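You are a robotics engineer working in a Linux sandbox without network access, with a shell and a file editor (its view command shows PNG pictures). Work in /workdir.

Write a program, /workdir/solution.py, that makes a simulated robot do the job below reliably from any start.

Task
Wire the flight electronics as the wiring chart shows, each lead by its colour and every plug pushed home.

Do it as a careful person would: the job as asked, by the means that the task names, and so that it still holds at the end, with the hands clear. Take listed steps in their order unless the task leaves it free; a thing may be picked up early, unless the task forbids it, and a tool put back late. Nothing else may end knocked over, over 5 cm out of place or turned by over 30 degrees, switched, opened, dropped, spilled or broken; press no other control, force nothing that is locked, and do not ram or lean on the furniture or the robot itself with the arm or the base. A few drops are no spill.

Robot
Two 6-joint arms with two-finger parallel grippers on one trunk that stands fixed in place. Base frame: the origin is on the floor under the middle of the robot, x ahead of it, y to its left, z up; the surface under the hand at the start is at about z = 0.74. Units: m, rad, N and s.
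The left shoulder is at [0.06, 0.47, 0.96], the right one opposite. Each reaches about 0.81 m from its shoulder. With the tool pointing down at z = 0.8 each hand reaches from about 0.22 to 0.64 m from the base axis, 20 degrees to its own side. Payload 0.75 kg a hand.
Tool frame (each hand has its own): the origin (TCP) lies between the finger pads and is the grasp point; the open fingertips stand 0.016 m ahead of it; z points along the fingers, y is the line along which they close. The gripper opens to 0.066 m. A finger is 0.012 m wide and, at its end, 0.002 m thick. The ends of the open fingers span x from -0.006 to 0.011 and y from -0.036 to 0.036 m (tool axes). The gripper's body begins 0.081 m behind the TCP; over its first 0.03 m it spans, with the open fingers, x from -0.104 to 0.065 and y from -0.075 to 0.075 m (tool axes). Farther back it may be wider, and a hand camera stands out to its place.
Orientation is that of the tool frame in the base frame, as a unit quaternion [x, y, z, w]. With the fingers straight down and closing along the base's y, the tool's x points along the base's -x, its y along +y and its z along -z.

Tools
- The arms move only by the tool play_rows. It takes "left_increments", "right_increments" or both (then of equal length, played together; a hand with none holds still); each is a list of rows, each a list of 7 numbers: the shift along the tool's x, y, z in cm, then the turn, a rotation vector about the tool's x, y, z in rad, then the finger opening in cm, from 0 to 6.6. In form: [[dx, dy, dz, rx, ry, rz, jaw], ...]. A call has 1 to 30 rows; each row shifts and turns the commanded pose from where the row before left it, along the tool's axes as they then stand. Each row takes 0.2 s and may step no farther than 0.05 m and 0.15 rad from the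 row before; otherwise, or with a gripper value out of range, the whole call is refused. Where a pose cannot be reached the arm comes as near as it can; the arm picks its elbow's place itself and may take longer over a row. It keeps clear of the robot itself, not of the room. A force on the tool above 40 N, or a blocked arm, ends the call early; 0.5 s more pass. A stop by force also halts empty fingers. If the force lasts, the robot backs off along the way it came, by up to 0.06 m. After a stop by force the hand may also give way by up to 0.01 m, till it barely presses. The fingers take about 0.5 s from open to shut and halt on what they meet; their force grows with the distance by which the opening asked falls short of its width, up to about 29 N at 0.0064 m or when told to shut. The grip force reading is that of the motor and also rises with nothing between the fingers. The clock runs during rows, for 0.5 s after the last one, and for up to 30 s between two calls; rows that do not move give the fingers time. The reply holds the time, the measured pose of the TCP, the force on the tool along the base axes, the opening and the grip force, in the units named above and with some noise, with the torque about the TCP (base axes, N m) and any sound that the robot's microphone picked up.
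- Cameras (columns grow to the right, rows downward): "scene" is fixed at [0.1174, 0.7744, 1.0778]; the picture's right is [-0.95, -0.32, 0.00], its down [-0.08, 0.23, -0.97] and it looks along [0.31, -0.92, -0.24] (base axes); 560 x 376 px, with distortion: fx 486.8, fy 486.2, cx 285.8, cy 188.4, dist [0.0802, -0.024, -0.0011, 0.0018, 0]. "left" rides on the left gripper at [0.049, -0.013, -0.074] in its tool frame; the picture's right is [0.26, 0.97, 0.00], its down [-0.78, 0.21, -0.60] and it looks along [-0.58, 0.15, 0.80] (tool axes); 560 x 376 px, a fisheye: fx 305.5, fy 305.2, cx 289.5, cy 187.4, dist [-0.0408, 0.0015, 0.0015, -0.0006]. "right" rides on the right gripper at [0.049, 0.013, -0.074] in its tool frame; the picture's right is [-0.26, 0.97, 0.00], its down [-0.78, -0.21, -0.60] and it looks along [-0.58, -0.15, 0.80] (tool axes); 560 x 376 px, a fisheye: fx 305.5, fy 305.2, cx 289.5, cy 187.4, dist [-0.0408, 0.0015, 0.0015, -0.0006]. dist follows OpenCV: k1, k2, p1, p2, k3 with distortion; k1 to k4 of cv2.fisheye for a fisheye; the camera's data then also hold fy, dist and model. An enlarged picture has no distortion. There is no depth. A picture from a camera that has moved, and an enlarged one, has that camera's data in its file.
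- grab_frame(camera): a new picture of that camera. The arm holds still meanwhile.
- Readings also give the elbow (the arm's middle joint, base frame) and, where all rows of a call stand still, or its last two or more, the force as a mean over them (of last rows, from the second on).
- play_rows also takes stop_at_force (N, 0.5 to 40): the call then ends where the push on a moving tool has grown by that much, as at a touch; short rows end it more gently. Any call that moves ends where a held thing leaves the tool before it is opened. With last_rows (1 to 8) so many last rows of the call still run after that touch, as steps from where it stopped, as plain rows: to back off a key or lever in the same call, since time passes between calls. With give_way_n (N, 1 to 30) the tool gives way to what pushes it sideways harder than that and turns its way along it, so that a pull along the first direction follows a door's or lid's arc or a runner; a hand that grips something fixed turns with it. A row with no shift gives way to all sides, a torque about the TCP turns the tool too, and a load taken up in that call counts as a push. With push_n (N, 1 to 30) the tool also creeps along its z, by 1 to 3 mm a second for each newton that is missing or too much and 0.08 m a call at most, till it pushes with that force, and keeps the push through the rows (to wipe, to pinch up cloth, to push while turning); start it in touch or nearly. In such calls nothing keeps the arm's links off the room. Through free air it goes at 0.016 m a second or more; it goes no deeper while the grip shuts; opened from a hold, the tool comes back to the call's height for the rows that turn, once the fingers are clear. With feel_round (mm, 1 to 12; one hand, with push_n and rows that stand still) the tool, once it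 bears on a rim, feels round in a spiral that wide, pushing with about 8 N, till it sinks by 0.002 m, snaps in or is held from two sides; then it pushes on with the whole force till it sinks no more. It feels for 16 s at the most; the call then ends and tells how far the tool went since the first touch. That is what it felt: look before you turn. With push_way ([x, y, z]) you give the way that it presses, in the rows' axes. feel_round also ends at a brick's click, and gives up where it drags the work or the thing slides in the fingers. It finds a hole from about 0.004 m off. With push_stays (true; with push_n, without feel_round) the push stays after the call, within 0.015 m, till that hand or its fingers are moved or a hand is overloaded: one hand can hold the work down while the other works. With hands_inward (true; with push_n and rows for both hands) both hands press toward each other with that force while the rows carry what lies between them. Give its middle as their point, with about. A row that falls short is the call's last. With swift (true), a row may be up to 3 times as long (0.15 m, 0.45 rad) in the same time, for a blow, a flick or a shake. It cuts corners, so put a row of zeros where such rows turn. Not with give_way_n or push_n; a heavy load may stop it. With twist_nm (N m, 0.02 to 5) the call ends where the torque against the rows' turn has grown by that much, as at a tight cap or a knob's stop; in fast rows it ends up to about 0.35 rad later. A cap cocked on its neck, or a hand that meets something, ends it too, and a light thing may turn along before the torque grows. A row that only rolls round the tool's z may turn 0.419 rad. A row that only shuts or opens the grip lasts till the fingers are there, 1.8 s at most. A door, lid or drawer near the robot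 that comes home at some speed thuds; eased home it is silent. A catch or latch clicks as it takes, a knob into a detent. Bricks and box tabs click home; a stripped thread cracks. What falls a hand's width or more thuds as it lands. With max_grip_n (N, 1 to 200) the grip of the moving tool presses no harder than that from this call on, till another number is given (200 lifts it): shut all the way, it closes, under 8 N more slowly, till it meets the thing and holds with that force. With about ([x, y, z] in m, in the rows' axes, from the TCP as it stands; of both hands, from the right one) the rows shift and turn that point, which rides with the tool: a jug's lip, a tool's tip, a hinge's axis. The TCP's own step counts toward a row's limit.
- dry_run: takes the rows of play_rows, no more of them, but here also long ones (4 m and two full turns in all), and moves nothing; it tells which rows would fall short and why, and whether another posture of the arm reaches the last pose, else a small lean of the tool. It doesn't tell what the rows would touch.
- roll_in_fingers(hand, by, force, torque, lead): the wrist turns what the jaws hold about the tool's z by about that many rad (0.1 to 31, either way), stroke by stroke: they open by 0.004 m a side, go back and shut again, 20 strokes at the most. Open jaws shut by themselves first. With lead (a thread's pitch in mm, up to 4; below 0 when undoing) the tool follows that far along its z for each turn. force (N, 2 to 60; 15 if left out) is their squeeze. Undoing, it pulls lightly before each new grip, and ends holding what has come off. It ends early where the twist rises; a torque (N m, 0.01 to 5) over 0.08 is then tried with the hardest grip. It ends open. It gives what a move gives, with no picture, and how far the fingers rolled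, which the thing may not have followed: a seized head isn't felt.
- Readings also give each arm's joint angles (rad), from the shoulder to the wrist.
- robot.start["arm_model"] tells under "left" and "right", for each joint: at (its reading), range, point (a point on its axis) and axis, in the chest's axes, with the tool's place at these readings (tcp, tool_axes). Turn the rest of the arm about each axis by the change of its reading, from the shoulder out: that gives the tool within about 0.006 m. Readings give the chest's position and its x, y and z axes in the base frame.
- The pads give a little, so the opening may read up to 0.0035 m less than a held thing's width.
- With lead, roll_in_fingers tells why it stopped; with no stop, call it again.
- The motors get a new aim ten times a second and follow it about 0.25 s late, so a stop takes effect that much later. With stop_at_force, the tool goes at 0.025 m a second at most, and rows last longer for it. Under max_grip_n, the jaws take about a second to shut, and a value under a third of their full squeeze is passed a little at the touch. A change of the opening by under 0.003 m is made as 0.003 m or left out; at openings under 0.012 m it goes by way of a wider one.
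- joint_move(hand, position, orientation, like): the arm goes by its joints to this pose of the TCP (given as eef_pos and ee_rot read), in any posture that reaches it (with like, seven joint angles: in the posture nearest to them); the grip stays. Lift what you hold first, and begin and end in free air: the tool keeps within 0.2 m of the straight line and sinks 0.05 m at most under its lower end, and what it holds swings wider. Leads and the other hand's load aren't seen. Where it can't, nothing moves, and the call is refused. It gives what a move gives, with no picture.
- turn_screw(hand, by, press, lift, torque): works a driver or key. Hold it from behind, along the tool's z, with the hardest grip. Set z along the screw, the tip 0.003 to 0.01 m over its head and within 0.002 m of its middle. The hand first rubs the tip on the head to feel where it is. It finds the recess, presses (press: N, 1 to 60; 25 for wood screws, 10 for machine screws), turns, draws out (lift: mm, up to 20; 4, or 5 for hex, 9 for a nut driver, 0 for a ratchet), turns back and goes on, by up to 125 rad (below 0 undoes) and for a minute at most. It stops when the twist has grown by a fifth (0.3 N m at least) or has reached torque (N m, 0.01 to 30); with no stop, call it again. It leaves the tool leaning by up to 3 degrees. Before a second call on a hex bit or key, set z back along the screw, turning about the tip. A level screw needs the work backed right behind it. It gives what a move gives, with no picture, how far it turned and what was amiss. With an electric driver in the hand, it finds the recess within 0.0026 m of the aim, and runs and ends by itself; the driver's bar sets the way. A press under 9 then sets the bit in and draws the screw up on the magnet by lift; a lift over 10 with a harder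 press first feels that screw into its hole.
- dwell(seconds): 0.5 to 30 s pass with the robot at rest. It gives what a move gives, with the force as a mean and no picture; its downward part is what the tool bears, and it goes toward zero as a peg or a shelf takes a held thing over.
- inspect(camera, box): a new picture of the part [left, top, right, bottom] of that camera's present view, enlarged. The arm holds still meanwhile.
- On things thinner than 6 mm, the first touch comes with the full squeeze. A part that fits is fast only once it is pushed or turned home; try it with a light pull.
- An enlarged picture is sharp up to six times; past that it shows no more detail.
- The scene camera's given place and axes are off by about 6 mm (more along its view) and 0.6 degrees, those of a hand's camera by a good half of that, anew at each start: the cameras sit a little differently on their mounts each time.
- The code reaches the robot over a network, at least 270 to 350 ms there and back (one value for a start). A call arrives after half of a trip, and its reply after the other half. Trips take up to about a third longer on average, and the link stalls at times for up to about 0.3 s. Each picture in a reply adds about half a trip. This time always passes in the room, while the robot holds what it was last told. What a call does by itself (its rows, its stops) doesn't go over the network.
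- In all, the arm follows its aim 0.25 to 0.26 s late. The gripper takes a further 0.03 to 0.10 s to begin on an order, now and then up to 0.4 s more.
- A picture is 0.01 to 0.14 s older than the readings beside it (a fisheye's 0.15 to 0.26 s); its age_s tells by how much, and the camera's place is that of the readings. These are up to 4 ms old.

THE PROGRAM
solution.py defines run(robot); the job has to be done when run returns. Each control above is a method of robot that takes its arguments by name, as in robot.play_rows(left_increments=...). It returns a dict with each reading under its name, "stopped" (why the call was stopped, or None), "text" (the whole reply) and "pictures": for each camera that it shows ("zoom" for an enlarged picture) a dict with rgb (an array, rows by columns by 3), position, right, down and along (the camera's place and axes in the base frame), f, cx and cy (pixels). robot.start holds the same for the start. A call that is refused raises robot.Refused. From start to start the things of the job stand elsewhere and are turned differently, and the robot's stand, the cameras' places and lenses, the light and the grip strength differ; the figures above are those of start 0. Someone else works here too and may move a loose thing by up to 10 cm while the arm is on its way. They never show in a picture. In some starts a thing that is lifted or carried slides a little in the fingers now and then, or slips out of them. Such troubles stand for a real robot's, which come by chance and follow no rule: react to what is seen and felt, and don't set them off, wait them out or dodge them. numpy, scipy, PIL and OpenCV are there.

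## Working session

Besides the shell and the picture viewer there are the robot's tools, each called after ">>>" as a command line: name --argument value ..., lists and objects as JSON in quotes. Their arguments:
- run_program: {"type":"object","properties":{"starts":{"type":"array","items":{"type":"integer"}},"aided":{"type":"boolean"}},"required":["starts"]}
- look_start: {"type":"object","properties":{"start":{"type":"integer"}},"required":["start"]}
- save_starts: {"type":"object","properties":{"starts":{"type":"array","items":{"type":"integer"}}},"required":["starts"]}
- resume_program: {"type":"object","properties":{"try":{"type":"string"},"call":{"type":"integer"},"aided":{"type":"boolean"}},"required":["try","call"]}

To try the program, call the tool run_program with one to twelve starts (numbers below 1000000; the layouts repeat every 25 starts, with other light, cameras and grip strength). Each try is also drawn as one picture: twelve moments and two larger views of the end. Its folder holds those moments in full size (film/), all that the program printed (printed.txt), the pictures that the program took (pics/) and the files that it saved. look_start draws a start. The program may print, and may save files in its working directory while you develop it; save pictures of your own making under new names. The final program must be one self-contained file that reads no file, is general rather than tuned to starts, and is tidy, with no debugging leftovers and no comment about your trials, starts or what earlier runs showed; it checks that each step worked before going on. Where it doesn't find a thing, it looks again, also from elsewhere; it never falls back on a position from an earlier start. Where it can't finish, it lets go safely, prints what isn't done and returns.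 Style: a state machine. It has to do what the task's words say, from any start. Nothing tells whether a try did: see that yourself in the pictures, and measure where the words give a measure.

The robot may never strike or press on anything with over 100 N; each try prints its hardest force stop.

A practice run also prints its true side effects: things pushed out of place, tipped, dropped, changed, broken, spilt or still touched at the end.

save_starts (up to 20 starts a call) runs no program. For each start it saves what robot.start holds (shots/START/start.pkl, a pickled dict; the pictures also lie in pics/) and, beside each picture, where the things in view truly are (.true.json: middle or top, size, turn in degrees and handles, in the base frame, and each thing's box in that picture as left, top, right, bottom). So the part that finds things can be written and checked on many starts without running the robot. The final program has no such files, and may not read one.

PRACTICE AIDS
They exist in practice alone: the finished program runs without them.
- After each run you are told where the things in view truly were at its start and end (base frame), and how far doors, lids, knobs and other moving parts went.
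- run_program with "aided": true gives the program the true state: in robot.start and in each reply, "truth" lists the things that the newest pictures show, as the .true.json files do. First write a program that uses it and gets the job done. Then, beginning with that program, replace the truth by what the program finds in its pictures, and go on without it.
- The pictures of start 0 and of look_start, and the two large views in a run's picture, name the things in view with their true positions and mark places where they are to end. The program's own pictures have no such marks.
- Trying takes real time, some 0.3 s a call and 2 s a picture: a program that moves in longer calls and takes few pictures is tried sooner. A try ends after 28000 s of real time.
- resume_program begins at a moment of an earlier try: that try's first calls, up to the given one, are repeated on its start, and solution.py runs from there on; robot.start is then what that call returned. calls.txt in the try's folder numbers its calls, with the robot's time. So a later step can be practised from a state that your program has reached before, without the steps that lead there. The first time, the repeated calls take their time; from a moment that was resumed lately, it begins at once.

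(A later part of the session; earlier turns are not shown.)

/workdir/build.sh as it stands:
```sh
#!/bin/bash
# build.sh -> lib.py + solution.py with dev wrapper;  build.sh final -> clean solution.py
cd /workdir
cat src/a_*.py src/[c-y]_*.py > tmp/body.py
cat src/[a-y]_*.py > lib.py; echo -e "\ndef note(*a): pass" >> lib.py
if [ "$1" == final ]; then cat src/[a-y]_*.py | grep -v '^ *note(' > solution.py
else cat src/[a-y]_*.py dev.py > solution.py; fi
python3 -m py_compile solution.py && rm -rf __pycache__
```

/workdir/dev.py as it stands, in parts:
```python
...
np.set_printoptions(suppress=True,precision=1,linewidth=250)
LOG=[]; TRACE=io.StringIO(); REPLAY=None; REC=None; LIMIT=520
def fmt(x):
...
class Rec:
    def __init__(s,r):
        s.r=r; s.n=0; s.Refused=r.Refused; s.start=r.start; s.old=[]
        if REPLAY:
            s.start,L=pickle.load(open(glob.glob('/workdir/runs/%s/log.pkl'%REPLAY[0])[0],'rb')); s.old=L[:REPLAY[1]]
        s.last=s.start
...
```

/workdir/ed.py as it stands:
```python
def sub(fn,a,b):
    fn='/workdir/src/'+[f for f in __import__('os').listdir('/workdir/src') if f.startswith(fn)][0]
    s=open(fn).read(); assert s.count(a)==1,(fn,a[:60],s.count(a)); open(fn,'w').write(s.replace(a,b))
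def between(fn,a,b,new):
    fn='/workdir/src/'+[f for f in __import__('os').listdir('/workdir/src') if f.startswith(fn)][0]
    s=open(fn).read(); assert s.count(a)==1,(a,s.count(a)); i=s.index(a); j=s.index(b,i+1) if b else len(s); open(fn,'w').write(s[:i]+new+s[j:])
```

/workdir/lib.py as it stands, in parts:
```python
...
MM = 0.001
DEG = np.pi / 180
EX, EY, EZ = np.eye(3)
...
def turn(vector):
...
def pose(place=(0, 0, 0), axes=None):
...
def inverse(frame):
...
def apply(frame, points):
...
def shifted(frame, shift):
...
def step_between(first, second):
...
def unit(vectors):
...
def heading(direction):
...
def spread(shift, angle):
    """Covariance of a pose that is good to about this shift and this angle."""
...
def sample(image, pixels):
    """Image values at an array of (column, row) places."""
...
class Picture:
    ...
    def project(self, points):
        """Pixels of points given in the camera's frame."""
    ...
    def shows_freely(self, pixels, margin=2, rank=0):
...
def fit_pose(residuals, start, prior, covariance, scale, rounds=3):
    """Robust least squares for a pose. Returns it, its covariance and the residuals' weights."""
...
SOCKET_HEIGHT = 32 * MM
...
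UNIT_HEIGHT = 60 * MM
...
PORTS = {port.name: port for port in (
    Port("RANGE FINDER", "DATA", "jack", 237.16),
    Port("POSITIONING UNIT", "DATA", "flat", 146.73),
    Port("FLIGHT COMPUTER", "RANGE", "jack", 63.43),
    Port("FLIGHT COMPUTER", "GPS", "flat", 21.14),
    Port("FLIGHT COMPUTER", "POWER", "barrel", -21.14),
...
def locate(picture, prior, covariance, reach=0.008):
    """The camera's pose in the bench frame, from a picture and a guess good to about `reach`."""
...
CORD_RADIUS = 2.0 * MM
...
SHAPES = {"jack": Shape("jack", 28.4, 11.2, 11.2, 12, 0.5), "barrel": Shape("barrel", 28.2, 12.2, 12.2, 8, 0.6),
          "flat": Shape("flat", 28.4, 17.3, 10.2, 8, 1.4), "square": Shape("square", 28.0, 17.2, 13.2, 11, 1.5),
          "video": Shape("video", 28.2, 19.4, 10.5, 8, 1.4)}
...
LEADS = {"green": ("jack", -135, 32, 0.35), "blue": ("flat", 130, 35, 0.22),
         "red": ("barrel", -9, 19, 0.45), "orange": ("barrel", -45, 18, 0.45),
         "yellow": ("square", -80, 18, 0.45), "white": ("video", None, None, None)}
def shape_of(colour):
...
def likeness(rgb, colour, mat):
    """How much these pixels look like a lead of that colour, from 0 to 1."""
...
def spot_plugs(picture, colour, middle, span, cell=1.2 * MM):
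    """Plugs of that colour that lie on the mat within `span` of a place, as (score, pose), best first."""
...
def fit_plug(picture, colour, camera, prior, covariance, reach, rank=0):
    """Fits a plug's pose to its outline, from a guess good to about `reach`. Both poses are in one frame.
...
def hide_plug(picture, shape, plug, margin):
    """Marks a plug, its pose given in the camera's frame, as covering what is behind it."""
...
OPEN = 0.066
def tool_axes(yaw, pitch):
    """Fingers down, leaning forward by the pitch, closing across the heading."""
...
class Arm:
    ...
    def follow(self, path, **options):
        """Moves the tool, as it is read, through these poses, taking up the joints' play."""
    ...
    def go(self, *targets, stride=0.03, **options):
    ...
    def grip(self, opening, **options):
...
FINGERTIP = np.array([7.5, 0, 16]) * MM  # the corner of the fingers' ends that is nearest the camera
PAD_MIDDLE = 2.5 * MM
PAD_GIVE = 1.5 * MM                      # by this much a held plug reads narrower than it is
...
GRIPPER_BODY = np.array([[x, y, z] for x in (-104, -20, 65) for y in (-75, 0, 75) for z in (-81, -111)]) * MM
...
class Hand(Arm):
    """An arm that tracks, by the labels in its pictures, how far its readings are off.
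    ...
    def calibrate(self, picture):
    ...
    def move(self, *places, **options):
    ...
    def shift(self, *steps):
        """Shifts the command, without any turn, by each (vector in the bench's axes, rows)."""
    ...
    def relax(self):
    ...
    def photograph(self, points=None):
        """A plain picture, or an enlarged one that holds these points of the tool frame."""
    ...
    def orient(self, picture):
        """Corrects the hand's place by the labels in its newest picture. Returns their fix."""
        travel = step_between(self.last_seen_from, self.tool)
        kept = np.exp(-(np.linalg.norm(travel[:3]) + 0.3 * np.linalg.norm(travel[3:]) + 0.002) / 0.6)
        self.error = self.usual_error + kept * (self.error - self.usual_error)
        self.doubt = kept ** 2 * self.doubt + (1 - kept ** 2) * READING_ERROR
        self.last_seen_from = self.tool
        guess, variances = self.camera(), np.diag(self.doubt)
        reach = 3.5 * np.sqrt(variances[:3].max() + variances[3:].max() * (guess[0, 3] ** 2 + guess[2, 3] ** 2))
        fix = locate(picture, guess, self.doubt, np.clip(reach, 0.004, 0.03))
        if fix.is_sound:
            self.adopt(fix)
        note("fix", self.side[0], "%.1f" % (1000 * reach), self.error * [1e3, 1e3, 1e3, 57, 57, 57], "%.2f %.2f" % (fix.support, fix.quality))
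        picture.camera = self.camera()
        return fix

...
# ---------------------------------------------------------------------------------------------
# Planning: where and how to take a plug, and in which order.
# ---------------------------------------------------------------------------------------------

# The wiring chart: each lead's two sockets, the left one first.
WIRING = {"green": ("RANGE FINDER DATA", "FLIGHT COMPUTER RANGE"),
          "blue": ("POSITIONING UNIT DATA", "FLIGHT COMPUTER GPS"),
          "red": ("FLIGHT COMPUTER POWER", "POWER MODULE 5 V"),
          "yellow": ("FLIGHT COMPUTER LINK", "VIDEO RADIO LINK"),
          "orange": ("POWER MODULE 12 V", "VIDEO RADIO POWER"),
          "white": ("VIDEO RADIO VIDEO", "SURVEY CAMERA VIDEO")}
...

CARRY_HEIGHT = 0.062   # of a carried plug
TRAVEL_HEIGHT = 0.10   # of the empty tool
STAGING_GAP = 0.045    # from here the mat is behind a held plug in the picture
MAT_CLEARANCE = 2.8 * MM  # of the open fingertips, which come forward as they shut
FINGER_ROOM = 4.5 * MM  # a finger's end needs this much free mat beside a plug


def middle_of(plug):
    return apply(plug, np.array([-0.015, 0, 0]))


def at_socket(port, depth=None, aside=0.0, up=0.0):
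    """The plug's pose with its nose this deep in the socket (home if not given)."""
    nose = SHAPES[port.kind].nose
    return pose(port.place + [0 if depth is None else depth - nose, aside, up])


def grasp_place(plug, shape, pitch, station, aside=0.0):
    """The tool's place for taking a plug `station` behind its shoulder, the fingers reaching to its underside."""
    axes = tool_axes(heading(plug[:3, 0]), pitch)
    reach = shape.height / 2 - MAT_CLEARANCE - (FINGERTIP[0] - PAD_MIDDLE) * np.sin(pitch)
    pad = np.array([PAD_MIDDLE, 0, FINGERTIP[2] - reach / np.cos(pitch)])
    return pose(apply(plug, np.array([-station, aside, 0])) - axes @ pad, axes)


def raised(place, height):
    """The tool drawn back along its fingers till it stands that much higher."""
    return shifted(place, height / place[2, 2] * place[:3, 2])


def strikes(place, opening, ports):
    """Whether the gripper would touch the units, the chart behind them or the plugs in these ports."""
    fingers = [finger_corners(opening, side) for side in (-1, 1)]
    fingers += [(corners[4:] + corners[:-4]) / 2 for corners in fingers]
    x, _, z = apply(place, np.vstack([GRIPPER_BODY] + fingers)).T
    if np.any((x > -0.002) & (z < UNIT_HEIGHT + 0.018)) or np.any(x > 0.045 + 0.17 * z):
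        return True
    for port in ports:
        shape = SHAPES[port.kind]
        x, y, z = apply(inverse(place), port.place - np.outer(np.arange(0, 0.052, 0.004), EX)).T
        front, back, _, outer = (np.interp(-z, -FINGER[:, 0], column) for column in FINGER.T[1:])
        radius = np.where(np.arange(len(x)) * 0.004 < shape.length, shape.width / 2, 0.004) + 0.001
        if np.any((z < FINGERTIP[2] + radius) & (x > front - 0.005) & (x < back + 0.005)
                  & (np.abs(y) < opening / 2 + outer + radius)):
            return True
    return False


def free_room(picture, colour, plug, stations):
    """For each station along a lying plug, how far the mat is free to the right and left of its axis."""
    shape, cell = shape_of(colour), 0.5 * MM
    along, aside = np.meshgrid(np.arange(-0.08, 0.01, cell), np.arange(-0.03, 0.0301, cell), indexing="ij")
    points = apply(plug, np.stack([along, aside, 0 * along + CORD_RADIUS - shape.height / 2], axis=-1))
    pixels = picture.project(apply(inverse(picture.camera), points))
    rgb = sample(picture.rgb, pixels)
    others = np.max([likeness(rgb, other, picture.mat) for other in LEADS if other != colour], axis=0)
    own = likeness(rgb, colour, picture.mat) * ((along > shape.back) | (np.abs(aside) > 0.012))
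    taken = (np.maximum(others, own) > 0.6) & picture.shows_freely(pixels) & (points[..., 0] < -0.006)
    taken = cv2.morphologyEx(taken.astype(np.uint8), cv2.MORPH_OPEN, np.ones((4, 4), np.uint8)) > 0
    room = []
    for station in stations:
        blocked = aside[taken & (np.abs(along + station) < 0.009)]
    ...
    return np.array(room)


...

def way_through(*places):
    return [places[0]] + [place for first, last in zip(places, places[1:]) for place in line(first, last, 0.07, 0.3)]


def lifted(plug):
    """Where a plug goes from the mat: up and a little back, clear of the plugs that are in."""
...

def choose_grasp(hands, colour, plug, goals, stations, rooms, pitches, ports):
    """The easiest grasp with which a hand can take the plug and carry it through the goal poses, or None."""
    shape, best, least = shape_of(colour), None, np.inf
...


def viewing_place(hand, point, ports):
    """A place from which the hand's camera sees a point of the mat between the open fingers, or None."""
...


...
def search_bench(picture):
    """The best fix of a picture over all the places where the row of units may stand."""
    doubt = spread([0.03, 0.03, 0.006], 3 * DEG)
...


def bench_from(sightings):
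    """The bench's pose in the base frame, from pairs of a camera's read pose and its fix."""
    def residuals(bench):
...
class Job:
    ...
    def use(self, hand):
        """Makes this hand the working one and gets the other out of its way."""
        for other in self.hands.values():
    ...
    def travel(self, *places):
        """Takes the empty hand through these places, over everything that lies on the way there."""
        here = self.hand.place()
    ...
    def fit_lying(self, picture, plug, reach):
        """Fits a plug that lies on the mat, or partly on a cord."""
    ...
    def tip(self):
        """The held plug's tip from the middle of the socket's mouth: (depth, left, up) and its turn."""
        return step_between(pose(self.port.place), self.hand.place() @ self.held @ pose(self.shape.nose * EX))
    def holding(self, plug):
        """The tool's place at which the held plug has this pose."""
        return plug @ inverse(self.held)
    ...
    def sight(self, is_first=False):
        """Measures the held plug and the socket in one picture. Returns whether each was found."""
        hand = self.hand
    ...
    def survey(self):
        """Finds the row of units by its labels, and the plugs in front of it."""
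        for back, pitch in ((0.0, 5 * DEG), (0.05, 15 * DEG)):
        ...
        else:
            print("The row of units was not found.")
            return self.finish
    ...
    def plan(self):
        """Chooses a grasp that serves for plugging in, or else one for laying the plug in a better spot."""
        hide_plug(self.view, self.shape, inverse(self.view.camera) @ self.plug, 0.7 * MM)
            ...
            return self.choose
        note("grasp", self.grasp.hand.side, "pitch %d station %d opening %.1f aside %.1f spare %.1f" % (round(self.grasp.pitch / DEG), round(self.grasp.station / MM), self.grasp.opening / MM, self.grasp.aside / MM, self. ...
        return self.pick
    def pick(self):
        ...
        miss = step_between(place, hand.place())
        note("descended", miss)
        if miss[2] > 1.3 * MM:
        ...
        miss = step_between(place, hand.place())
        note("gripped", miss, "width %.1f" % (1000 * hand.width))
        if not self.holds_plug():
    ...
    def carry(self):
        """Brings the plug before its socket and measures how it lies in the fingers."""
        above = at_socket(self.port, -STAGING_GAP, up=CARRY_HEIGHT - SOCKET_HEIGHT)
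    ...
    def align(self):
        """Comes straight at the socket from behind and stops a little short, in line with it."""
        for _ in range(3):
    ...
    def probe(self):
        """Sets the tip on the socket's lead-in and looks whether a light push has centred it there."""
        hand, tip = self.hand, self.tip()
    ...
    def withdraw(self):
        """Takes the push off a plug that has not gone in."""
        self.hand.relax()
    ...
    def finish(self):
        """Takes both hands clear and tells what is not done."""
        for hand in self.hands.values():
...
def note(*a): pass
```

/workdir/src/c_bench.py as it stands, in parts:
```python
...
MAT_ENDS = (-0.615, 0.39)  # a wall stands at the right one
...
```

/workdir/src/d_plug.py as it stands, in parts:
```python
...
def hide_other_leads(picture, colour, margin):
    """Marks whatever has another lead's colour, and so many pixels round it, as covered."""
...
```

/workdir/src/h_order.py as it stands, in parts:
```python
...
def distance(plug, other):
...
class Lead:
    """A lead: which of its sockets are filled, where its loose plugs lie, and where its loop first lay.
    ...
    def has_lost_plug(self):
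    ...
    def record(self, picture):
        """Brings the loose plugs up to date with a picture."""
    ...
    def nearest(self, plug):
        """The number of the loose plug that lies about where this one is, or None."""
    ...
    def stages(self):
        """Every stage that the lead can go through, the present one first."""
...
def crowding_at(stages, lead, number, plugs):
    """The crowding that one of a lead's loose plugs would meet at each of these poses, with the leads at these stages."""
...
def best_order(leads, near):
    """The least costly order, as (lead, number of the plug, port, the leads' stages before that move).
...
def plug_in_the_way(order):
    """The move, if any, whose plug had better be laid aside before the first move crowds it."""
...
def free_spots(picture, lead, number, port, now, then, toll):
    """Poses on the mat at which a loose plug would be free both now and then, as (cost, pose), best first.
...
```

```bash
cd /workdir && python3 - <<'EOF'
import sys; sys.path.insert(0,'/workdir')
from ed import *
sub('g','# Planning: where and how to take a plug, and in which order.','# Grasps: where and how to take a plug.')
between('g','# The wiring chart: each','CARRY_HEIGHT =','')
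between('g','def grasp_place(','def raised(','''def way_in(port):
    """The poses through which a carried plug comes to its socket."""
    return [at_socket(port, -STAGING_GAP, up=CARRY_HEIGHT - SOCKET_HEIGHT),
            at_socket(port, -STAGING_GAP, up=0.004), at_socket(port)]


''')
sub('g','def at_socket(port, depth=None, aside=0.0, up=0.0):','def at_socket(port, depth=None, up=0.0):')
sub('g','depth - nose, aside, up])','depth - nose, 0, up])')
sub('g','''    """Whether the gripper would touch the units, the chart behind them or the plugs in these ports."""''',
'''    """Whether the gripper would touch the units, the chart behind them, the wall or the plugs in these ports."""''')
sub('g','''    x, _, z = apply(place, np.vstack([GRIPPER_BODY] + fingers)).T
    if np.any((x > -0.002) & (z < UNIT_HEIGHT + 0.018)) or np.any(x > 0.045 + 0.17 * z):''',
'''    x, y, z = apply(place, np.vstack([GRIPPER_BODY] + fingers)).T
    if np.any((x > -0.002) & (z < UNIT_HEIGHT + 0.018) | (x > 0.045 + 0.17 * z) | (y < MAT_ENDS[0])):''')
between('g','def free_room(','def way_through(','''def clutter(picture, colour, points):
    """How much the picture shows other leads, and the lead of that colour, at a grid of points."""
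    pixels = picture.project(apply(inverse(picture.camera), points))
    rgb, seen = sample(picture.rgb, pixels), picture.shows_freely(pixels) & (points[..., 0] < -0.006)
    others = np.max([likeness(rgb, other, picture.mat) for other in LEADS if other != colour], axis=0)
    return others * seen, likeness(rgb, colour, picture.mat) * seen


def free_room(picture, colour, plug, stations):
    """For each station along a lying plug, how far the mat is free to the right and left of its axis."""
    shape, cell = shape_of(colour), 0.5 * MM
    along, aside = np.meshgrid(np.arange(-0.08, 0.01, cell), np.arange(-0.03, 0.0301, cell), indexing="ij")
    points = apply(plug, np.stack([along, aside, 0 * along + CORD_RADIUS - shape.height / 2], axis=-1))
    others, own = clutter(picture, colour, points)
    taken = np.maximum(others, own * ((along > shape.back) | (np.abs(aside) > 0.012))) > 0.7
    taken = cv2.morphologyEx(taken.astype(np.uint8), cv2.MORPH_OPEN, np.ones((4, 4), np.uint8)) > 0
    room = {}
    for station in stations:
        blocked = aside[taken & (np.abs(along + station) < 0.009)]
        room[station] = -blocked[blocked <= 0].max(initial=-0.03), blocked[blocked >= 0].min(initial=0.03)
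    return room


class Grasp:
    """A way to take a plug: with which hand and lean, how far behind its shoulder, and how far apart the fingers."""

    def __init__(self, hand, shape, pitch, station, room, is_on_mat):
        self.hand, self.shape, self.pitch, self.station = hand, shape, pitch, station
        self.width = shape.width if station < shape.length else 0.007 if station < -shape.back else 2 * CORD_RADIUS
        self.spare = np.min(room) - self.width / 2 - FINGER_ROOM
        right, left = np.clip((np.array(room) - self.width / 2 - 2.5 * MM) / 2, 2 * MM, 7 * MM)
        self.opening, self.aside = self.width + right + left, (left - right) / 2
        clearance = MAT_CLEARANCE if station < -shape.back else MAT_CLEARANCE / 2
        self.reach = shape.height / 2 - clearance if is_on_mat else 8 * MM

    def place(self, plug, is_shut=False):
        """The tool's place at the plug, its fingertips by `reach` below the plug's axis."""
        axes = tool_axes(heading(plug[:3, 0]), self.pitch)
        beyond = (self.reach - (FINGERTIP[0] - PAD_MIDDLE) * np.sin(self.pitch)) / np.cos(self.pitch)
        pad = np.array([PAD_MIDDLE, 0, FINGERTIP[2] - beyond])
        return pose(apply(plug, -self.station * EX) + (not is_shut) * self.aside * axes[:, 1] - axes @ pad, axes)

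    def held(self, plug):
        """The plug's pose in the tool frame once the fingers have centred and squared it."""
        level = unit(np.cross(EZ, plug[:3, 0]))
        squared = pose(plug[:3, 3], np.c_[plug[:3, 0], level, np.cross(plug[:3, 0], level)])
        return inverse(self.place(plug, is_shut=True)) @ squared


''')
between('g','def choose_grasp(','def viewing_place(','''def choose_grasp(hands, shape, plug, goals, rooms, pitches, ports, is_on_mat=True):
    """The easiest grasp with which a hand can take the plug and carry it through the goal poses, or None."""
    best, least = None, np.inf
    for hand, pitch in itertools.product(hands, pitches):
        grasps = [Grasp(hand, shape, pitch, station, room, is_on_mat) for station, room in rooms.items()]
        grasps = [grasp for grasp in grasps if not strikes(grasp.place(plug), grasp.opening, ports)]
        if not grasps:
            continue
        grasp = max(grasps, key=lambda way: min(way.spare, 0.004) - 0.2 * abs(way.station - BEST_STATION))
        tool = inverse(grasp.held(plug))
        lever = abs(apply(hand.bench, goals[-1][:3, 3])[1] - hand.pivots[0, 1])
        cost = abs(pitch - 17 * DEG) / (10 * DEG) + 5 * lever - min(grasp.spare, 0) / MM
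        if cost < least and not strikes(goals[-1] @ tool, grasp.width, []):
            over = pose(lifted(plug)[:3, 3])
            ease = hand.ease(way_through(*(goal @ tool for goal in [over, plug, lifted(plug)] + goals)))
            if ease > 0 and cost + 2 * (1 - ease) < least:
                best, least = grasp, cost + 2 * (1 - ease)
    return best


''')
sub('g','''FINGER_ROOM = 4.5 * MM  # a finger's end needs this much free mat beside a plug
''','''FINGER_ROOM = 4.5 * MM  # a finger's end needs this much free mat beside a plug
BEST_STATION = 18 * MM
PLUGGING_STATIONS = np.array([15, 18, 21]) * MM
MOVING_STATIONS = np.array([9, 12, 15, 18, 21, 24, 34, 50]) * MM
PLUGGING_PITCHES = np.arange(15, 46, 5) * DEG
MOVING_PITCHES = np.array([15, 5, 25, 35, 45]) * DEG
ALL_CLEAR = {BEST_STATION: (0.03, 0.03)}
''')
EOF
cat > src/j_job.py <<'EOF'
# ---------------------------------------------------------------------------------------------
# The job: a state machine. Each state is a method that returns the next one.
# ---------------------------------------------------------------------------------------------

SURVEY = (("right", -0.2), ("right", -0.42), ("left", 0.0), ("left", 0.2))
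PARKING = {"left": (0.34, 0.3, 0.93), "right": (0.34, -0.44, 0.93)}
SEARCH_GRID = [np.array([x, y, 0]) for x in (-0.07, -0.2) for y in np.arange(-0.5, 0.34, 0.09)]
LOOKING_OFFSET = np.array([-0.035, 0, 0.05])  # of the tool from its hold on a plug that is in
POKES_PER_GRASP = 4
MOST_MISHAPS = 20


def search_bench(picture):
    """The best fix of a picture over all the places where the row of units may stand."""
    doubt = spread([0.03, 0.03, 0.006], 3 * DEG)
    return max((locate(picture, inverse(pose([x, y, 0.737])) @ picture.read, doubt, 0.035)
                for x in np.arange(0.47, 0.63, 0.03) for y in np.arange(-0.085, 0.07, 0.035)),
               key=lambda fix: fix.support * fix.is_sound)


def bench_from(sightings):
    """The bench's pose in the base frame, from pairs of a camera's read pose and its fix."""
    def residuals(bench):
        return np.concatenate([step_between(read, bench @ camera) / np.repeat([0.005, 2.5 * DEG], 3)
                               for read, camera in sightings])

    guess = pose(np.mean([read[:3, 3] - camera[:3, 3] for read, camera in sightings], axis=0))
    return fit_pose(residuals, guess, guess, spread(0.1, [0.001, 0.001, 0.2]), 4.0)[0]


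def plug_in_socket(picture, colour, port):
    """The pose of the plug of that colour in this port, or None if the picture shows none."""
    fits = [fit_plug(picture, colour, picture.camera, shifted(at_socket(port), -out * EX),
                     spread([2 * MM, 0.5 * MM, 0.5 * MM + out / 8], 1.5 * DEG + 5 * out), 2 * MM)
            for out in (0, 0.004, 0.008)]
    plug, match = max(fits, key=lambda found: found[1])
    note("gap", port.name, np.array([-1000 * plug[0, 3], 10 * match]), step_between(at_socket(port), plug))
    return plug if match > 0.4 else None


class Job:
    def __init__(self, robot):
        self.robot = robot
        self.hands = {side: Hand(robot, side) for side in ("right", "left")}
        self.hand = self.hands["left"]
        self.leads = [Lead(colour) for colour in WIRING]
        self.lead_at = {port: lead for lead in self.leads for port in lead.ports}
        self.snapped = set()     # ports whose plug was heard to go home
        self.proud = {}          # ports whose plug is in but not home, with its pose
        self.unchecked = set()   # ports to look at before going on
        self.searched = []       # where the mat was looked at since a plug was last moved
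        self.is_reviewed = False
        self.mishaps = 0
        # The step in hand: a plug, the port it is for, and the spot where it is to lie if it does not go in now.
        self.lead = self.number = self.plug = self.port = self.later = self.spot = None
        self.view = self.grasp = self.held = self.centred = None
        self.pokes = 0

    def run(self):
        state = self.survey
        while state is not None:
            note("STATE", state.__name__)
            try:
                state = state()
            except (Halted, self.robot.Refused, np.linalg.LinAlgError, cv2.error, ValueError):
                note("MISHAP", traceback.format_exc()[-300:].replace("\n", " / "))
                self.mishaps += 1
                state = self.recover if self.mishaps < MOST_MISHAPS and self.hand.bench is not None else self.finish

    # ----- helpers

    def filled_ports(self):
        return [port for lead in self.leads for port in lead.filled]

    def use(self, hand):
        """Makes this hand the working one and gets the other out of its way."""
        for other in self.hands.values():
            if other is not hand and not other.is_parked:
                self.park(other)
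        self.hand = hand

    def park(self, hand):
        hand.go(shifted(hand.tool, max(0.0, 0.86 - hand.tool[2, 3]) * EZ),
                pose(PARKING[hand.side], tool_axes(0, 5 * DEG)), stride=0.04)
        hand.is_parked = True

    def travel(self, *places):
        """Takes the empty hand through these places, over everything that lies on the way there."""
        here = self.hand.place()
        ends = [shifted(end, max(0.0, TRAVEL_HEIGHT - end[2, 3]) * EZ) for end in (here, places[0])]
        is_near = np.linalg.norm((here - places[0])[:2, 3]) < 0.03
        self.hand.move(*([] if is_near else ends), *places, stride=0.035)

    def look_at_mat(self, point):
        """Looks down at a point of the mat and records the plugs in sight. Returns whether a hand got there."""
        self.searched.append(point)
        aim = point if self.port is None else (2 * point + self.port.place) / 3
        for hand in sorted(self.hands.values(), key=lambda hand: abs(apply(hand.bench, aim)[1] - hand.pivots[0, 1])
                           - 0.1 * (hand is self.hand)):
            place = viewing_place(hand, point, self.filled_ports())
            if place is not None:
                self.use(hand)
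                hand.jaw = OPEN
                self.travel(place)
                self.view = hand.photograph()
                hand.orient(self.view)
                self.record_plugs(self.view)
                return True
        return False

    def record_plugs(self, picture):
        for port in self.filled_ports():
            hide_plug(picture, SHAPES[port.kind], inverse(picture.camera) @ at_socket(port), 0.002)
        for lead in self.leads:
            lead.record(picture)
        note("lying", {lead.colour: [(*np.round(1000 * middle_of(plug)[:2]).astype(int).tolist(), round(heading(plug[:3, 0]) / DEG)) for plug in lead.loose] for lead in self.leads if lead.loose})

    def examine(self, port):
        """Looks from just above whether the plug of this port is in, and whether it is home."""
        hand, lead = self.hand, self.lead_at[port]
        picture = hand.photograph(apply(inverse(hand.place()), port.place + [[0, 0, 0.03], [-0.055, 0, -0.005]]))
        fingers = picture.hidden
        hide_plug(picture, lead.shape, inverse(hand.camera()) @ at_socket(port), 0)
        hand.orient(picture)
        picture.hidden = fingers
        plug = plug_in_socket(picture, lead.colour, port)
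        self.unchecked.discard(port)
        self.proud.pop(port, None)
        lead.filled = [other for other in lead.filled if other is not port] + [port] * (plug is not None)
        if plug is None:
            self.snapped.discard(port)
            lead.last_place = middle_of(at_socket(port))
        elif -plug[0, 3] > (1.8 * MM if port in self.snapped else 0.8 * MM):
            self.snapped.discard(port)
            self.proud[port] = plug

    def grasp_in_socket(self, port, plug):
        others = [other for other in self.filled_ports() if other is not port]
        return choose_grasp(self.hands.values(), SHAPES[port.kind], plug, [at_socket(port)], ALL_CLEAR,
                            PLUGGING_PITCHES, others, is_on_mat=False)

    def grasp_to_plug_in(self, plug, rooms):
        return choose_grasp(self.hands.values(), self.lead.shape, plug, way_in(self.port), rooms,
                            PLUGGING_PITCHES, self.filled_ports())

    def find_spot(self, picture, toll):
        """The best spot to lay the plug at, from which it can go to its port, or None."""
        now = {lead: lead.stages()[0] for lead in self.leads}
        spots = free_spots(picture, self.lead, self.number, self.port, now, self.later or now, toll)
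        tried = []
        for cost, spot in spots:
            if len(tried) < 12 and all(distance(spot, other) > 0.025 for other in tried):
                if self.grasp_to_plug_in(spot, ALL_CLEAR) is not None:
                    note("spot", spot[:2, 3] * 1000, "%.2f" % cost)
                    return spot
                tried.append(spot)
        return None

    def tip(self):
        """The held plug's tip from the middle of the socket's mouth: (depth, left, up) and its turn."""
        return step_between(pose(self.port.place), self.hand.place() @ self.held @ pose(self.lead.shape.nose * EX))

    def holding(self, plug):
        """The tool's place at which the held plug has this pose."""
        return plug @ inverse(self.held)

    def holds_plug(self):
        """Whether the fingers are shut on the plug alone. To be laid aside, it may be held less neatly."""
        if self.hand.jaw > 0:
            return False
        excess = self.hand.width + PAD_GIVE - self.grasp.width
        return abs(excess) < 1.1 * MM if self.spot is None else self.hand.width > MM and abs(excess) < 6 * MM

    def sight(self, is_first=False):
        """Measures the held plug and the socket in one picture. Returns whether each was found."""
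        hand, shape = self.hand, self.lead.shape
        label = apply(inverse(hand.place()), self.port.place + [0, 0, 0.026])
        picture = hand.photograph([label, apply(self.held, np.array([shape.back, 0, -0.003]))])
        pad = apply(self.held, -self.grasp.station * EX)

        def fit(pivot, slide, slack, reach):
            guess = pose(pad + slide * EZ, turn(pivot * EY)) @ pose(-pad) @ self.held
            doubt = slack ** 2 * spread([2.5 * MM, 0.7 * MM, 2.5 * MM], [1.5 * DEG, 6 * DEG, 1.5 * DEG])
            return fit_plug(picture, self.lead.colour, hand.true_mount, guess, doubt, reach, 1)

        held, match = fit(0, 0, 1, 3 * MM) if is_first else fit(0, 0, 0.25, 0.9 * MM)
        if match < 0.68:
            guesses = itertools.product(np.array([0, -12, 12, -25, 25]) * DEG, np.array([0, -4, 4]) * MM)
            best = max((fit(pivot, slide, 1, 2.5 * MM) for pivot, slide in guesses), key=lambda found: found[1])
            if best[1] > match + 0.05:
                held, match = best
        if match > 0.5:
            self.held = held
        hide_plug(picture, shape, inverse(hand.true_mount) @ self.held, 0.8 * MM)
        fix = hand.orient(picture)
        note("held", self.held, "%.2f" % match, "tip", self.tip())
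        return match > 0.5, fix.is_sound

    def press(self, force):
        """Pushes the held plug straight ahead from where it has got to.

        The plug can swivel between the pads, so the arm has to be steered to keep them at the socket's height.
        """
        hand = self.hand
        tool, aim = self.centred
        ahead = hand.bench[:3, 0] @ (hand.tool - tool)[:3, 3]
        rise = apply(hand.place() @ self.held, -self.grasp.station * EX)[2] - SOCKET_HEIGHT
        rise = np.clip(rise, -2 * MM, 2 * MM) * (force > 5)
        self.centred[1] = aim = shifted(aim, -0.25 * rise * EZ)
        hand.press(shifted(aim, ahead * hand.bench[:3, 0] - 2.2 * rise * EZ), force, self.held[:3, 3])
        note("push", force, self.tip(), hand.force, "rise %.1f" % (1000 * rise))

    def heard(self, *sounds):
        """Whether one of these sounds came since this was last asked."""
        is_heard = any(sound in sounds for hand in self.hands.values() for sound in hand.sounds)
        for hand in self.hands.values():
            hand.sounds = [sound for sound in hand.sounds if sound not in sounds]
        return is_heard

    # ----- states that look and decide

    def survey(self):
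        """Finds the row of units by its labels, and the plugs in front of it."""
        for back, pitch in ((0.0, 5 * DEG), (0.05, 15 * DEG)):
            shots = []
            for side, y in SURVEY:
                hand = self.hands[side]
                hand.go(pose([0.345 - back, y, 0.92], tool_axes(0, pitch)), stride=0.04)
                wide = hand.photograph()
                hand.calibrate(wide)
                close = hand.photograph([[-0.012, -0.038, 0.016], [-0.012, 0.038, 0.016], [-0.07, 0, 0.016]])
                shots.append((hand, wide, close, search_bench(close)))
                note("survey", side, "%.2f %.2f" % (shots[-1][3].support, shots[-1][3].quality), hand.true_mount)
            good = [(close.read, fix.camera) for _, _, close, fix in shots if fix.is_sound and fix.support > 1.6]
            if len(good) >= 2:
                break
        else:
            print("The row of units was not found.")
            return self.finish
        bench = bench_from(good)
        note("bench", bench)
        for hand, wide, close, _ in shots:
            hand.bench, now = bench, hand.tool
            hand.tool = close.read @ inverse(hand.mount)
            hand.orient(close)
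            wide.camera, hand.tool = close.camera, now
            self.record_plugs(wide)
        return self.choose

    def choose(self):
        """Decides what to do next."""
        self.port = self.later = self.spot = None
        if self.heard("pop"):
            self.unchecked.update(self.filled_ports())
        if self.unchecked:
            return self.review
        if any(self.lead_at[port].tries < TRIES_PER_LEAD for port in self.proud):
            return self.retake
        if any(lead.has_lost_plug() for lead in self.leads):
            return self.search
        order = best_order(self.leads, self.hand.place()[:3, 3])
        note("order", " ".join("%s%d>%d:%.1f" % (lead.colour[0], k, lead.ports.index(port), crowding_at(at, lead, k, [lead.loose[k]])[0]) for lead, k, port, at in order))
        if order:
            aside = plug_in_the_way(order)
            self.lead, self.number, self.port, stages = aside or order[0]
            self.later, self.is_reviewed = stages if aside else None, False
            note("=====", self.lead.colour, self.port.name, "(aside)" * bool(aside))
            return self.find
        if self.is_reviewed:
            return self.finish
        self.is_reviewed = True
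        self.unchecked.update(PORTS.values())
        return self.review

    def review(self):
        """Goes to the nearest socket that wants checking and examines it."""
        port = min(self.unchecked, key=lambda port: abs(port.place[1] - self.hand.place()[1, 3]))
        self.unchecked.discard(port)
        grasp = self.grasp_in_socket(port, at_socket(port))
        if grasp is not None:
            self.use(grasp.hand)
            self.hand.jaw = 0.045
            place = shifted(grasp.place(at_socket(port)), LOOKING_OFFSET)
            for nearer in (0, 0.015):
                self.travel(shifted(place, -nearer * EZ))
                self.examine(port)
                if port in self.filled_ports() and port not in self.proud:
                    break
        return self.choose

    def search(self):
        """Looks for a plug that is not accounted for, first round where it was last seen."""
        lead = next(lead for lead in self.leads if lead.has_lost_plug())
        offset = 0.045 * (lead.tries // 4 % 2) * EY
        points = [point for point in [lead.last_place * [1, 1, 0]] + [point + offset for point in SEARCH_GRID]
                  if all(np.linalg.norm(point - other) > 0.04 for other in self.searched)]
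        if points:
            self.look_at_mat(min(points, key=lambda point: np.linalg.norm(point - lead.last_place)))
        else:
            lead.tries, self.searched = lead.tries + 4, []
            self.unchecked.update(lead.ports)
        return self.choose

    def find(self):
        """Looks at the chosen plug from above."""
        lead = self.lead
        plug = lead.loose[self.number]
        lead.tries += 1
        lead.last_place = middle_of(plug)
        counts = [len(other.loose) for other in self.leads]
        is_seen = self.look_at_mat(middle_of(plug))
        number = lead.nearest(plug)
        if number is None:
            return self.choose
        if number != self.number or counts != [len(other.loose) for other in self.leads]:
            return self.choose
        match = 0
        if is_seen:
            fingers = self.view.hidden
            hide_other_leads(self.view, lead.colour, 2)
            doubt = spread([4 * MM, 4 * MM, MM], [DEG, DEG, 8 * DEG]) + np.diag(np.diag(self.hand.doubt))
            self.plug, match = fit_lying(self.view, lead.colour, lead.loose[number], doubt, 4 * MM)
            self.view.hidden = fingers
        note("found", self.plug, "%.2f" % match)
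        if match < 0.35:
            del lead.loose[number]
            return self.choose
        lead.loose[number] = pose([*self.plug[:2, 3], lead.shape.height / 2], turn(heading(self.plug[:3, 0]) * EZ))
        return self.plan

    def plan(self):
        """Chooses a grasp that serves for plugging in, or else one for laying the plug in a better spot."""
        lead, plug = self.lead, self.lead.loose[self.number]
        hide_plug(self.view, lead.shape, inverse(self.view.camera) @ self.plug, 0.7 * MM)
        rooms = free_room(self.view, lead.colour, self.plug, MOVING_STATIONS)
        note("rooms", np.ravel(list(rooms.values())) * 1000)
        direct = None if self.later else self.grasp_to_plug_in(plug, {at: rooms[at] for at in PLUGGING_STATIONS})
        self.grasp = direct
        if direct is None or direct.spare < -1.5 * MM:
            lead.shifts += 1
            spot = self.find_spot(self.view, 1.5 if direct is None else 6)
            if spot is not None and np.abs(step_between(plug, spot) / [0.012, 0.012, 1, 1, 1, 0.25]).max() > 1:
                grasp = choose_grasp(self.hands.values(), lead.shape, plug, [lifted(spot), spot], rooms,
                                     MOVING_PITCHES, self.filled_ports())
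                if grasp is not None:
                    self.grasp, self.spot = grasp, spot
        if self.grasp is None:
            return self.choose
        note("grasp", self.grasp.hand.side, "pitch %d station %d opening %.1f aside %.1f spare %.1f" % (round(self.grasp.pitch / DEG), round(self.grasp.station / MM), self.grasp.opening / MM, self.grasp.aside / MM, self.grasp.spare / MM), "relay" if self.spot is not None else "")
        self.plug = plug
        return self.hover

    # ----- states that take a plug and move it

    def picture_of_plug(self, margin):
        corners = [[x, y, 0] for x in (margin, self.lead.shape.back - margin) for y in (-margin, margin)]
        picture = self.hand.photograph(apply(inverse(self.hand.place()) @ self.plug, np.array(corners)))
        picture.camera = self.hand.camera()
        return picture

    def hover(self):
        """Looks at the plug from high above its grasp, since the arm's readings err anew in each posture."""
        hand, colour = self.grasp.hand, self.lead.colour
        self.use(hand)
        hand.jaw = 0.05
        self.travel(*(raised(self.grasp.place(self.plug), height) for height in (0.075, 0.055)))
        picture = self.picture_of_plug(0.028)
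        hand.orient(picture)
        yaws = heading(self.plug[:3, 0]) + np.arange(-15, 16, 5) * DEG
        found = spot_plugs(picture, colour, middle_of(self.plug), 0.022, yaws, 0.3)
        hide_other_leads(picture, colour, 3)
        doubt = spread([4 * MM, 4 * MM, 4 * MM], [2 * DEG, 2 * DEG, 6 * DEG])
        fits = [fit_lying(picture, colour, plug, doubt, 3.5 * MM) for _, plug in found]
        plug, match = max(fits, key=lambda fit: fit[1] - 10 * distance(fit[0], self.plug), default=(self.plug, 0))
        note("hover", plug, "%.2f" % match)
        if match < 0.45:
            return self.choose
        self.plug = plug
        return self.take

    def retake(self):
        """Chooses a grasp on a plug that stands in its socket but is not home."""
        self.port = next(port for port in self.proud if self.lead_at[port].tries < TRIES_PER_LEAD)
        self.lead, self.plug, self.is_reviewed = self.lead_at[self.port], self.proud[self.port], False
        self.lead.tries += 1
        self.grasp = self.grasp_in_socket(self.port, self.plug)
        note("=====", self.lead.colour, self.port.name, "(retake)")
        if self.grasp is None:
            return self.choose
        self.use(self.grasp.hand)
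        return self.take

    def take(self):
        """Looks once more from close above the plug, goes down and shuts the fingers on it."""
        grasp, hand, colour = self.grasp, self.hand, self.lead.colour
        is_in = self.port in self.proud
        hand.jaw = grasp.opening
        for _ in range(3):
            self.travel(*(raised(grasp.place(self.plug), height) for height in (0.04, 0.03, 0.022)))
            if is_in:
                self.examine(self.port)
                plug, is_sure = self.proud.get(self.port), True
            else:
                picture = self.picture_of_plug(0.012)
                hide_other_leads(picture, colour, 4)
                plug, match = fit_lying(picture, colour, self.plug, spread(2.5 * MM, 2.5 * DEG), 3 * MM)
                note("close", plug, "%.2f" % match)
                plug, is_sure = plug if match > 0.45 else None, abs(plug[2, 3] - self.plug[2, 3]) < 3.5 * MM
            if plug is None:
                return self.rise
            self.plug = plug
            miss = step_between(raised(grasp.place(plug), 0.022), hand.place())
            if is_sure and np.linalg.norm(miss[:2]) < 0.007 and abs(miss[5]) < 4 * DEG:
                break
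        place = grasp.place(self.plug)
        above = raised(place, 0.014)
        hand.shift(((above - hand.place())[:3, 3], 2), ((place - above)[:3, 3], 3))
        miss = step_between(place, hand.place())
        note("descended", miss)
        if miss[2] > 1.3 * MM:
            hand.shift((-miss[:3], 1))
        hand.grip(0.0)
        self.searched = []
        miss = step_between(place, hand.place())
        note("gripped", miss, "width %.1f" % (1000 * hand.width))
        if not self.holds_plug():
            return self.let_go
        self.held = shifted(grasp.held(self.plug), -(place[:3, :3].T @ miss[:3]) * [1, 0, 1])
        return self.lean if is_in else self.carry if self.spot is None else self.lay

    def lay(self):
        """Lays the held plug at its spot. One that may be under a cord is kept low on the way."""
        spot = shifted(self.spot, (self.plug[2, 3] - self.spot[2, 3] + MM) * EZ)
        height = (0.012 if self.grasp.spare < 0 else CARRY_HEIGHT - self.spot[2, 3]) * EZ
        way = [shifted(self.plug, 0.008 * EZ), shifted(self.plug, height), shifted(spot, height),
               shifted(spot, 0.008 * EZ), spot]
        self.hand.move(*map(self.holding, way), stride=0.015)
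        self.lead.loose[self.number], self.lead.last_place = self.spot, middle_of(self.spot)
        return self.let_go

    def carry(self):
        """Brings the plug before its socket and measures how it lies in the fingers."""
        way = [shifted(self.plug, 0.012 * EZ), lifted(self.plug)] + way_in(self.port)[:2]
        self.hand.move(*map(self.holding, way), stride=0.018)
        note("carried", "width %.1f" % (1000 * self.hand.width))
        if not self.holds_plug():
            return self.let_go
        self.pokes = 0
        return self.align if self.sight(is_first=True)[0] else self.put_back

    def put_back(self):
        """Draws the held plug away from the units and lays it on the mat, to be taken anew."""
        lead, here = self.lead, self.hand.place() @ self.held
        back = shifted(here, min(0.0, -0.04 - here[0, 3]) * EX)
        lead.loose[self.number] = pose([-0.1, here[1, 3], lead.shape.height / 2])
        self.spot = self.find_spot(None, 3)
        if self.spot is None:
            self.spot = lead.loose[self.number]
        spot = shifted(self.spot, 0.003 * EZ)
        way = [back, pose([*back[:2, 3], CARRY_HEIGHT], back[:3, :3]), lifted(spot), shifted(spot, 0.01 * EZ), spot]
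        self.hand.move(*map(self.holding, way), stride=0.015)
        lead.loose[self.number], lead.last_place = self.spot, middle_of(self.spot)
        return self.let_go

    def let_go(self):
        """Opens the fingers a little."""
        self.held = None
        self.hand.grip(max(self.hand.width + 0.008, self.grasp.opening))
        return self.rise

    def rise(self):
        """Draws the empty hand back along its fingers, clear of the leads."""
        place = self.hand.place()
        if place[2, 3] < 0.07:
            self.hand.move(raised(place, 0.07 - place[2, 3]), stride=0.015)
        return self.choose

    def recover(self):
        """After a move that ended early: sets down what is still held, and looks anew."""
        if self.hand.jaw > 0:
            return self.rise
        if self.port in self.proud or self.held is not None and self.spot is None and self.tip()[0] > 2 * MM:
            return self.release
        if self.held is not None and self.holds_plug() and self.spot is None:
            return self.put_back
        self.lead.last_place = self.hand.place()[:3, 3]
        return self.let_go

    # ----- states that plug in

    def align(self):
        """Comes straight at the socket from behind and stops a little short, in line with it."""
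        hand = self.hand
        for _ in range(3):
            way = [self.holding(at_socket(self.port, depth)) for depth in (-0.028, -0.013, -0.011, None)]
            if hand.ease(way) < -0.3 or strikes(shifted(way[-1], -0.003 * EX), hand.width, []):
                return self.put_back
            hand.move(*way[:-1], stride=0.007)
            if not self.holds_plug():
                return self.recover
            is_seen = all(self.sight())
            tip = self.tip()
            is_square = np.linalg.norm(tip[3 + self.lead.shape.is_round:]) < 2.5 * DEG
            if is_seen and is_square and np.linalg.norm(tip[1:3]) < 3 * MM:
                return self.probe
        return self.probe if is_seen else self.put_back

    def probe(self):
        """Sets the tip on the socket's lead-in and looks whether a light push has centred it there."""
        hand, tip = self.hand, self.tip()
        hand.shift((np.r_[-tip[0] - 0.004, -tip[1:3]], 3))
        tip = self.tip()
        note("near", tip)
        self.centred = [shifted(frame, -hand.bench[:3, 1:3] @ tip[1:3]) for frame in (hand.tool, hand.aim)]
        hand.shift((np.r_[0.001, -0.7 * tip[1:3]], 1), ((-0.0007 - tip[0]) * EX, 5))
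        note("poke", self.tip(), hand.force)
        self.pokes += 1
        self.heard("snap", "click")
        self.press(5)
        if not self.holds_plug():
            return self.recover
        self.sight()
        tip = self.tip()
        return self.push if tip[0] > -1.5 * MM and abs(tip[1]) < 1.4 * MM and abs(tip[2]) < 1.2 * MM else self.withdraw

    def withdraw(self):
        """Takes the push off a plug that has not gone in."""
        self.hand.relax()
        note("missed")
        return self.align if self.pokes < POKES_PER_GRASP else self.put_back

    def lean(self):
        """Takes up the joints' play against a plug that was taken anew in its socket."""
        hand = self.hand
        self.heard("snap", "click")
        self.sight(is_first=True)
        here, aim = hand.tool, hand.aim
        hand.follow([shifted(here, 0.0012 * hand.bench[:3, 0])])
        self.centred = [shifted(here, 0.0012 * hand.bench[:3, 0]), hand.aim]
        note("leant", self.tip(), (hand.aim - aim)[:3, 3] * 1000)
        return self.push

    def push(self):
        """Pushes harder step by step till the plug snaps home, or till the arm or the grip can give no more."""
        hand, is_retaken = self.hand, self.port in self.proud
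        pad = apply(self.held, -self.grasp.station * EX)
        is_firm = (FINGERTIP[2] - pad[2]) > -MM
        note("firm", "%.1f" % (1000 * (FINGERTIP[2] - pad[2])))
        try:
            for force in range(7, (32 if is_retaken else 28) if is_firm else 16, 2):
                if "snap" in hand.sounds or "click" in hand.sounds or np.linalg.norm(hand.force) > 36.5:
                    break
                if force > 17 and self.tip()[0] < 2.3 * MM and not is_retaken:
                    return self.withdraw
                self.press(force)
        except Halted:
            pass
        hand.relax()
        if self.heard("snap", "click"):
            self.snapped.add(self.port)
        elif self.tip()[0] < 2.3 * MM and not is_retaken:
            return self.withdraw
        return self.release

    def release(self):
        """Lets go of a plug that is in, rises, and looks whether it is home."""
        hand, lead = self.hand, self.lead
        if self.port not in self.proud:
            del lead.loose[self.number]
        self.held = None
        self.unchecked.add(self.port)
        hand.grip(lead.shape.width + 0.011)
        place = hand.place()
        hand.move(raised(place, 0.03), shifted(place, LOOKING_OFFSET), stride=0.015)
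        hand.grip(0.045)
        self.examine(self.port)
        return self.choose

    def finish(self):
        """Takes both hands clear and tells what is not done."""
        for hand in self.hands.values():
            try:
                if hand.jaw == 0:
                    hand.grip(hand.width + 0.01)
                self.park(hand)
            except (Halted, self.robot.Refused):
                print(f"The {hand.side} hand could not be parked.")
        for port, lead in self.lead_at.items():
            if port not in lead.filled or port in self.proud:
                print(f"Not done: the {lead.colour} lead is not home in {port.name}.")
        return None


def run(robot):
    Job(robot).run()
EOF
sed -i 's/LIMIT=520/LIMIT=900/' dev.py && ./build.sh && python3 -m pyflakes lib.py 2>/dev/null | head; cat fake.py | head -70
```

```text
# offline replay of a logged run through the current solution.py:  fake.py RUN [n]
import sys,pickle,glob,os
src=open('/workdir/solution.py').read(); run=sys.argv[1]
s,L=pickle.load(open(glob.glob('/workdir/runs/%s/log.pkl'%run)[0],'rb'))
G={'__name__':'sol'}; exec(compile(src,'solution.py','exec'),G)
G['REPLAY']=(run,int(sys.argv[2]) if len(sys.argv)>2 else len(L))
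class R:
    Refused=Exception; start=s
G['Rec'].save=lambda s: open('/workdir/tmp/trace.txt','w').write(G['TRACE'].getvalue())
G['run'](R())
```

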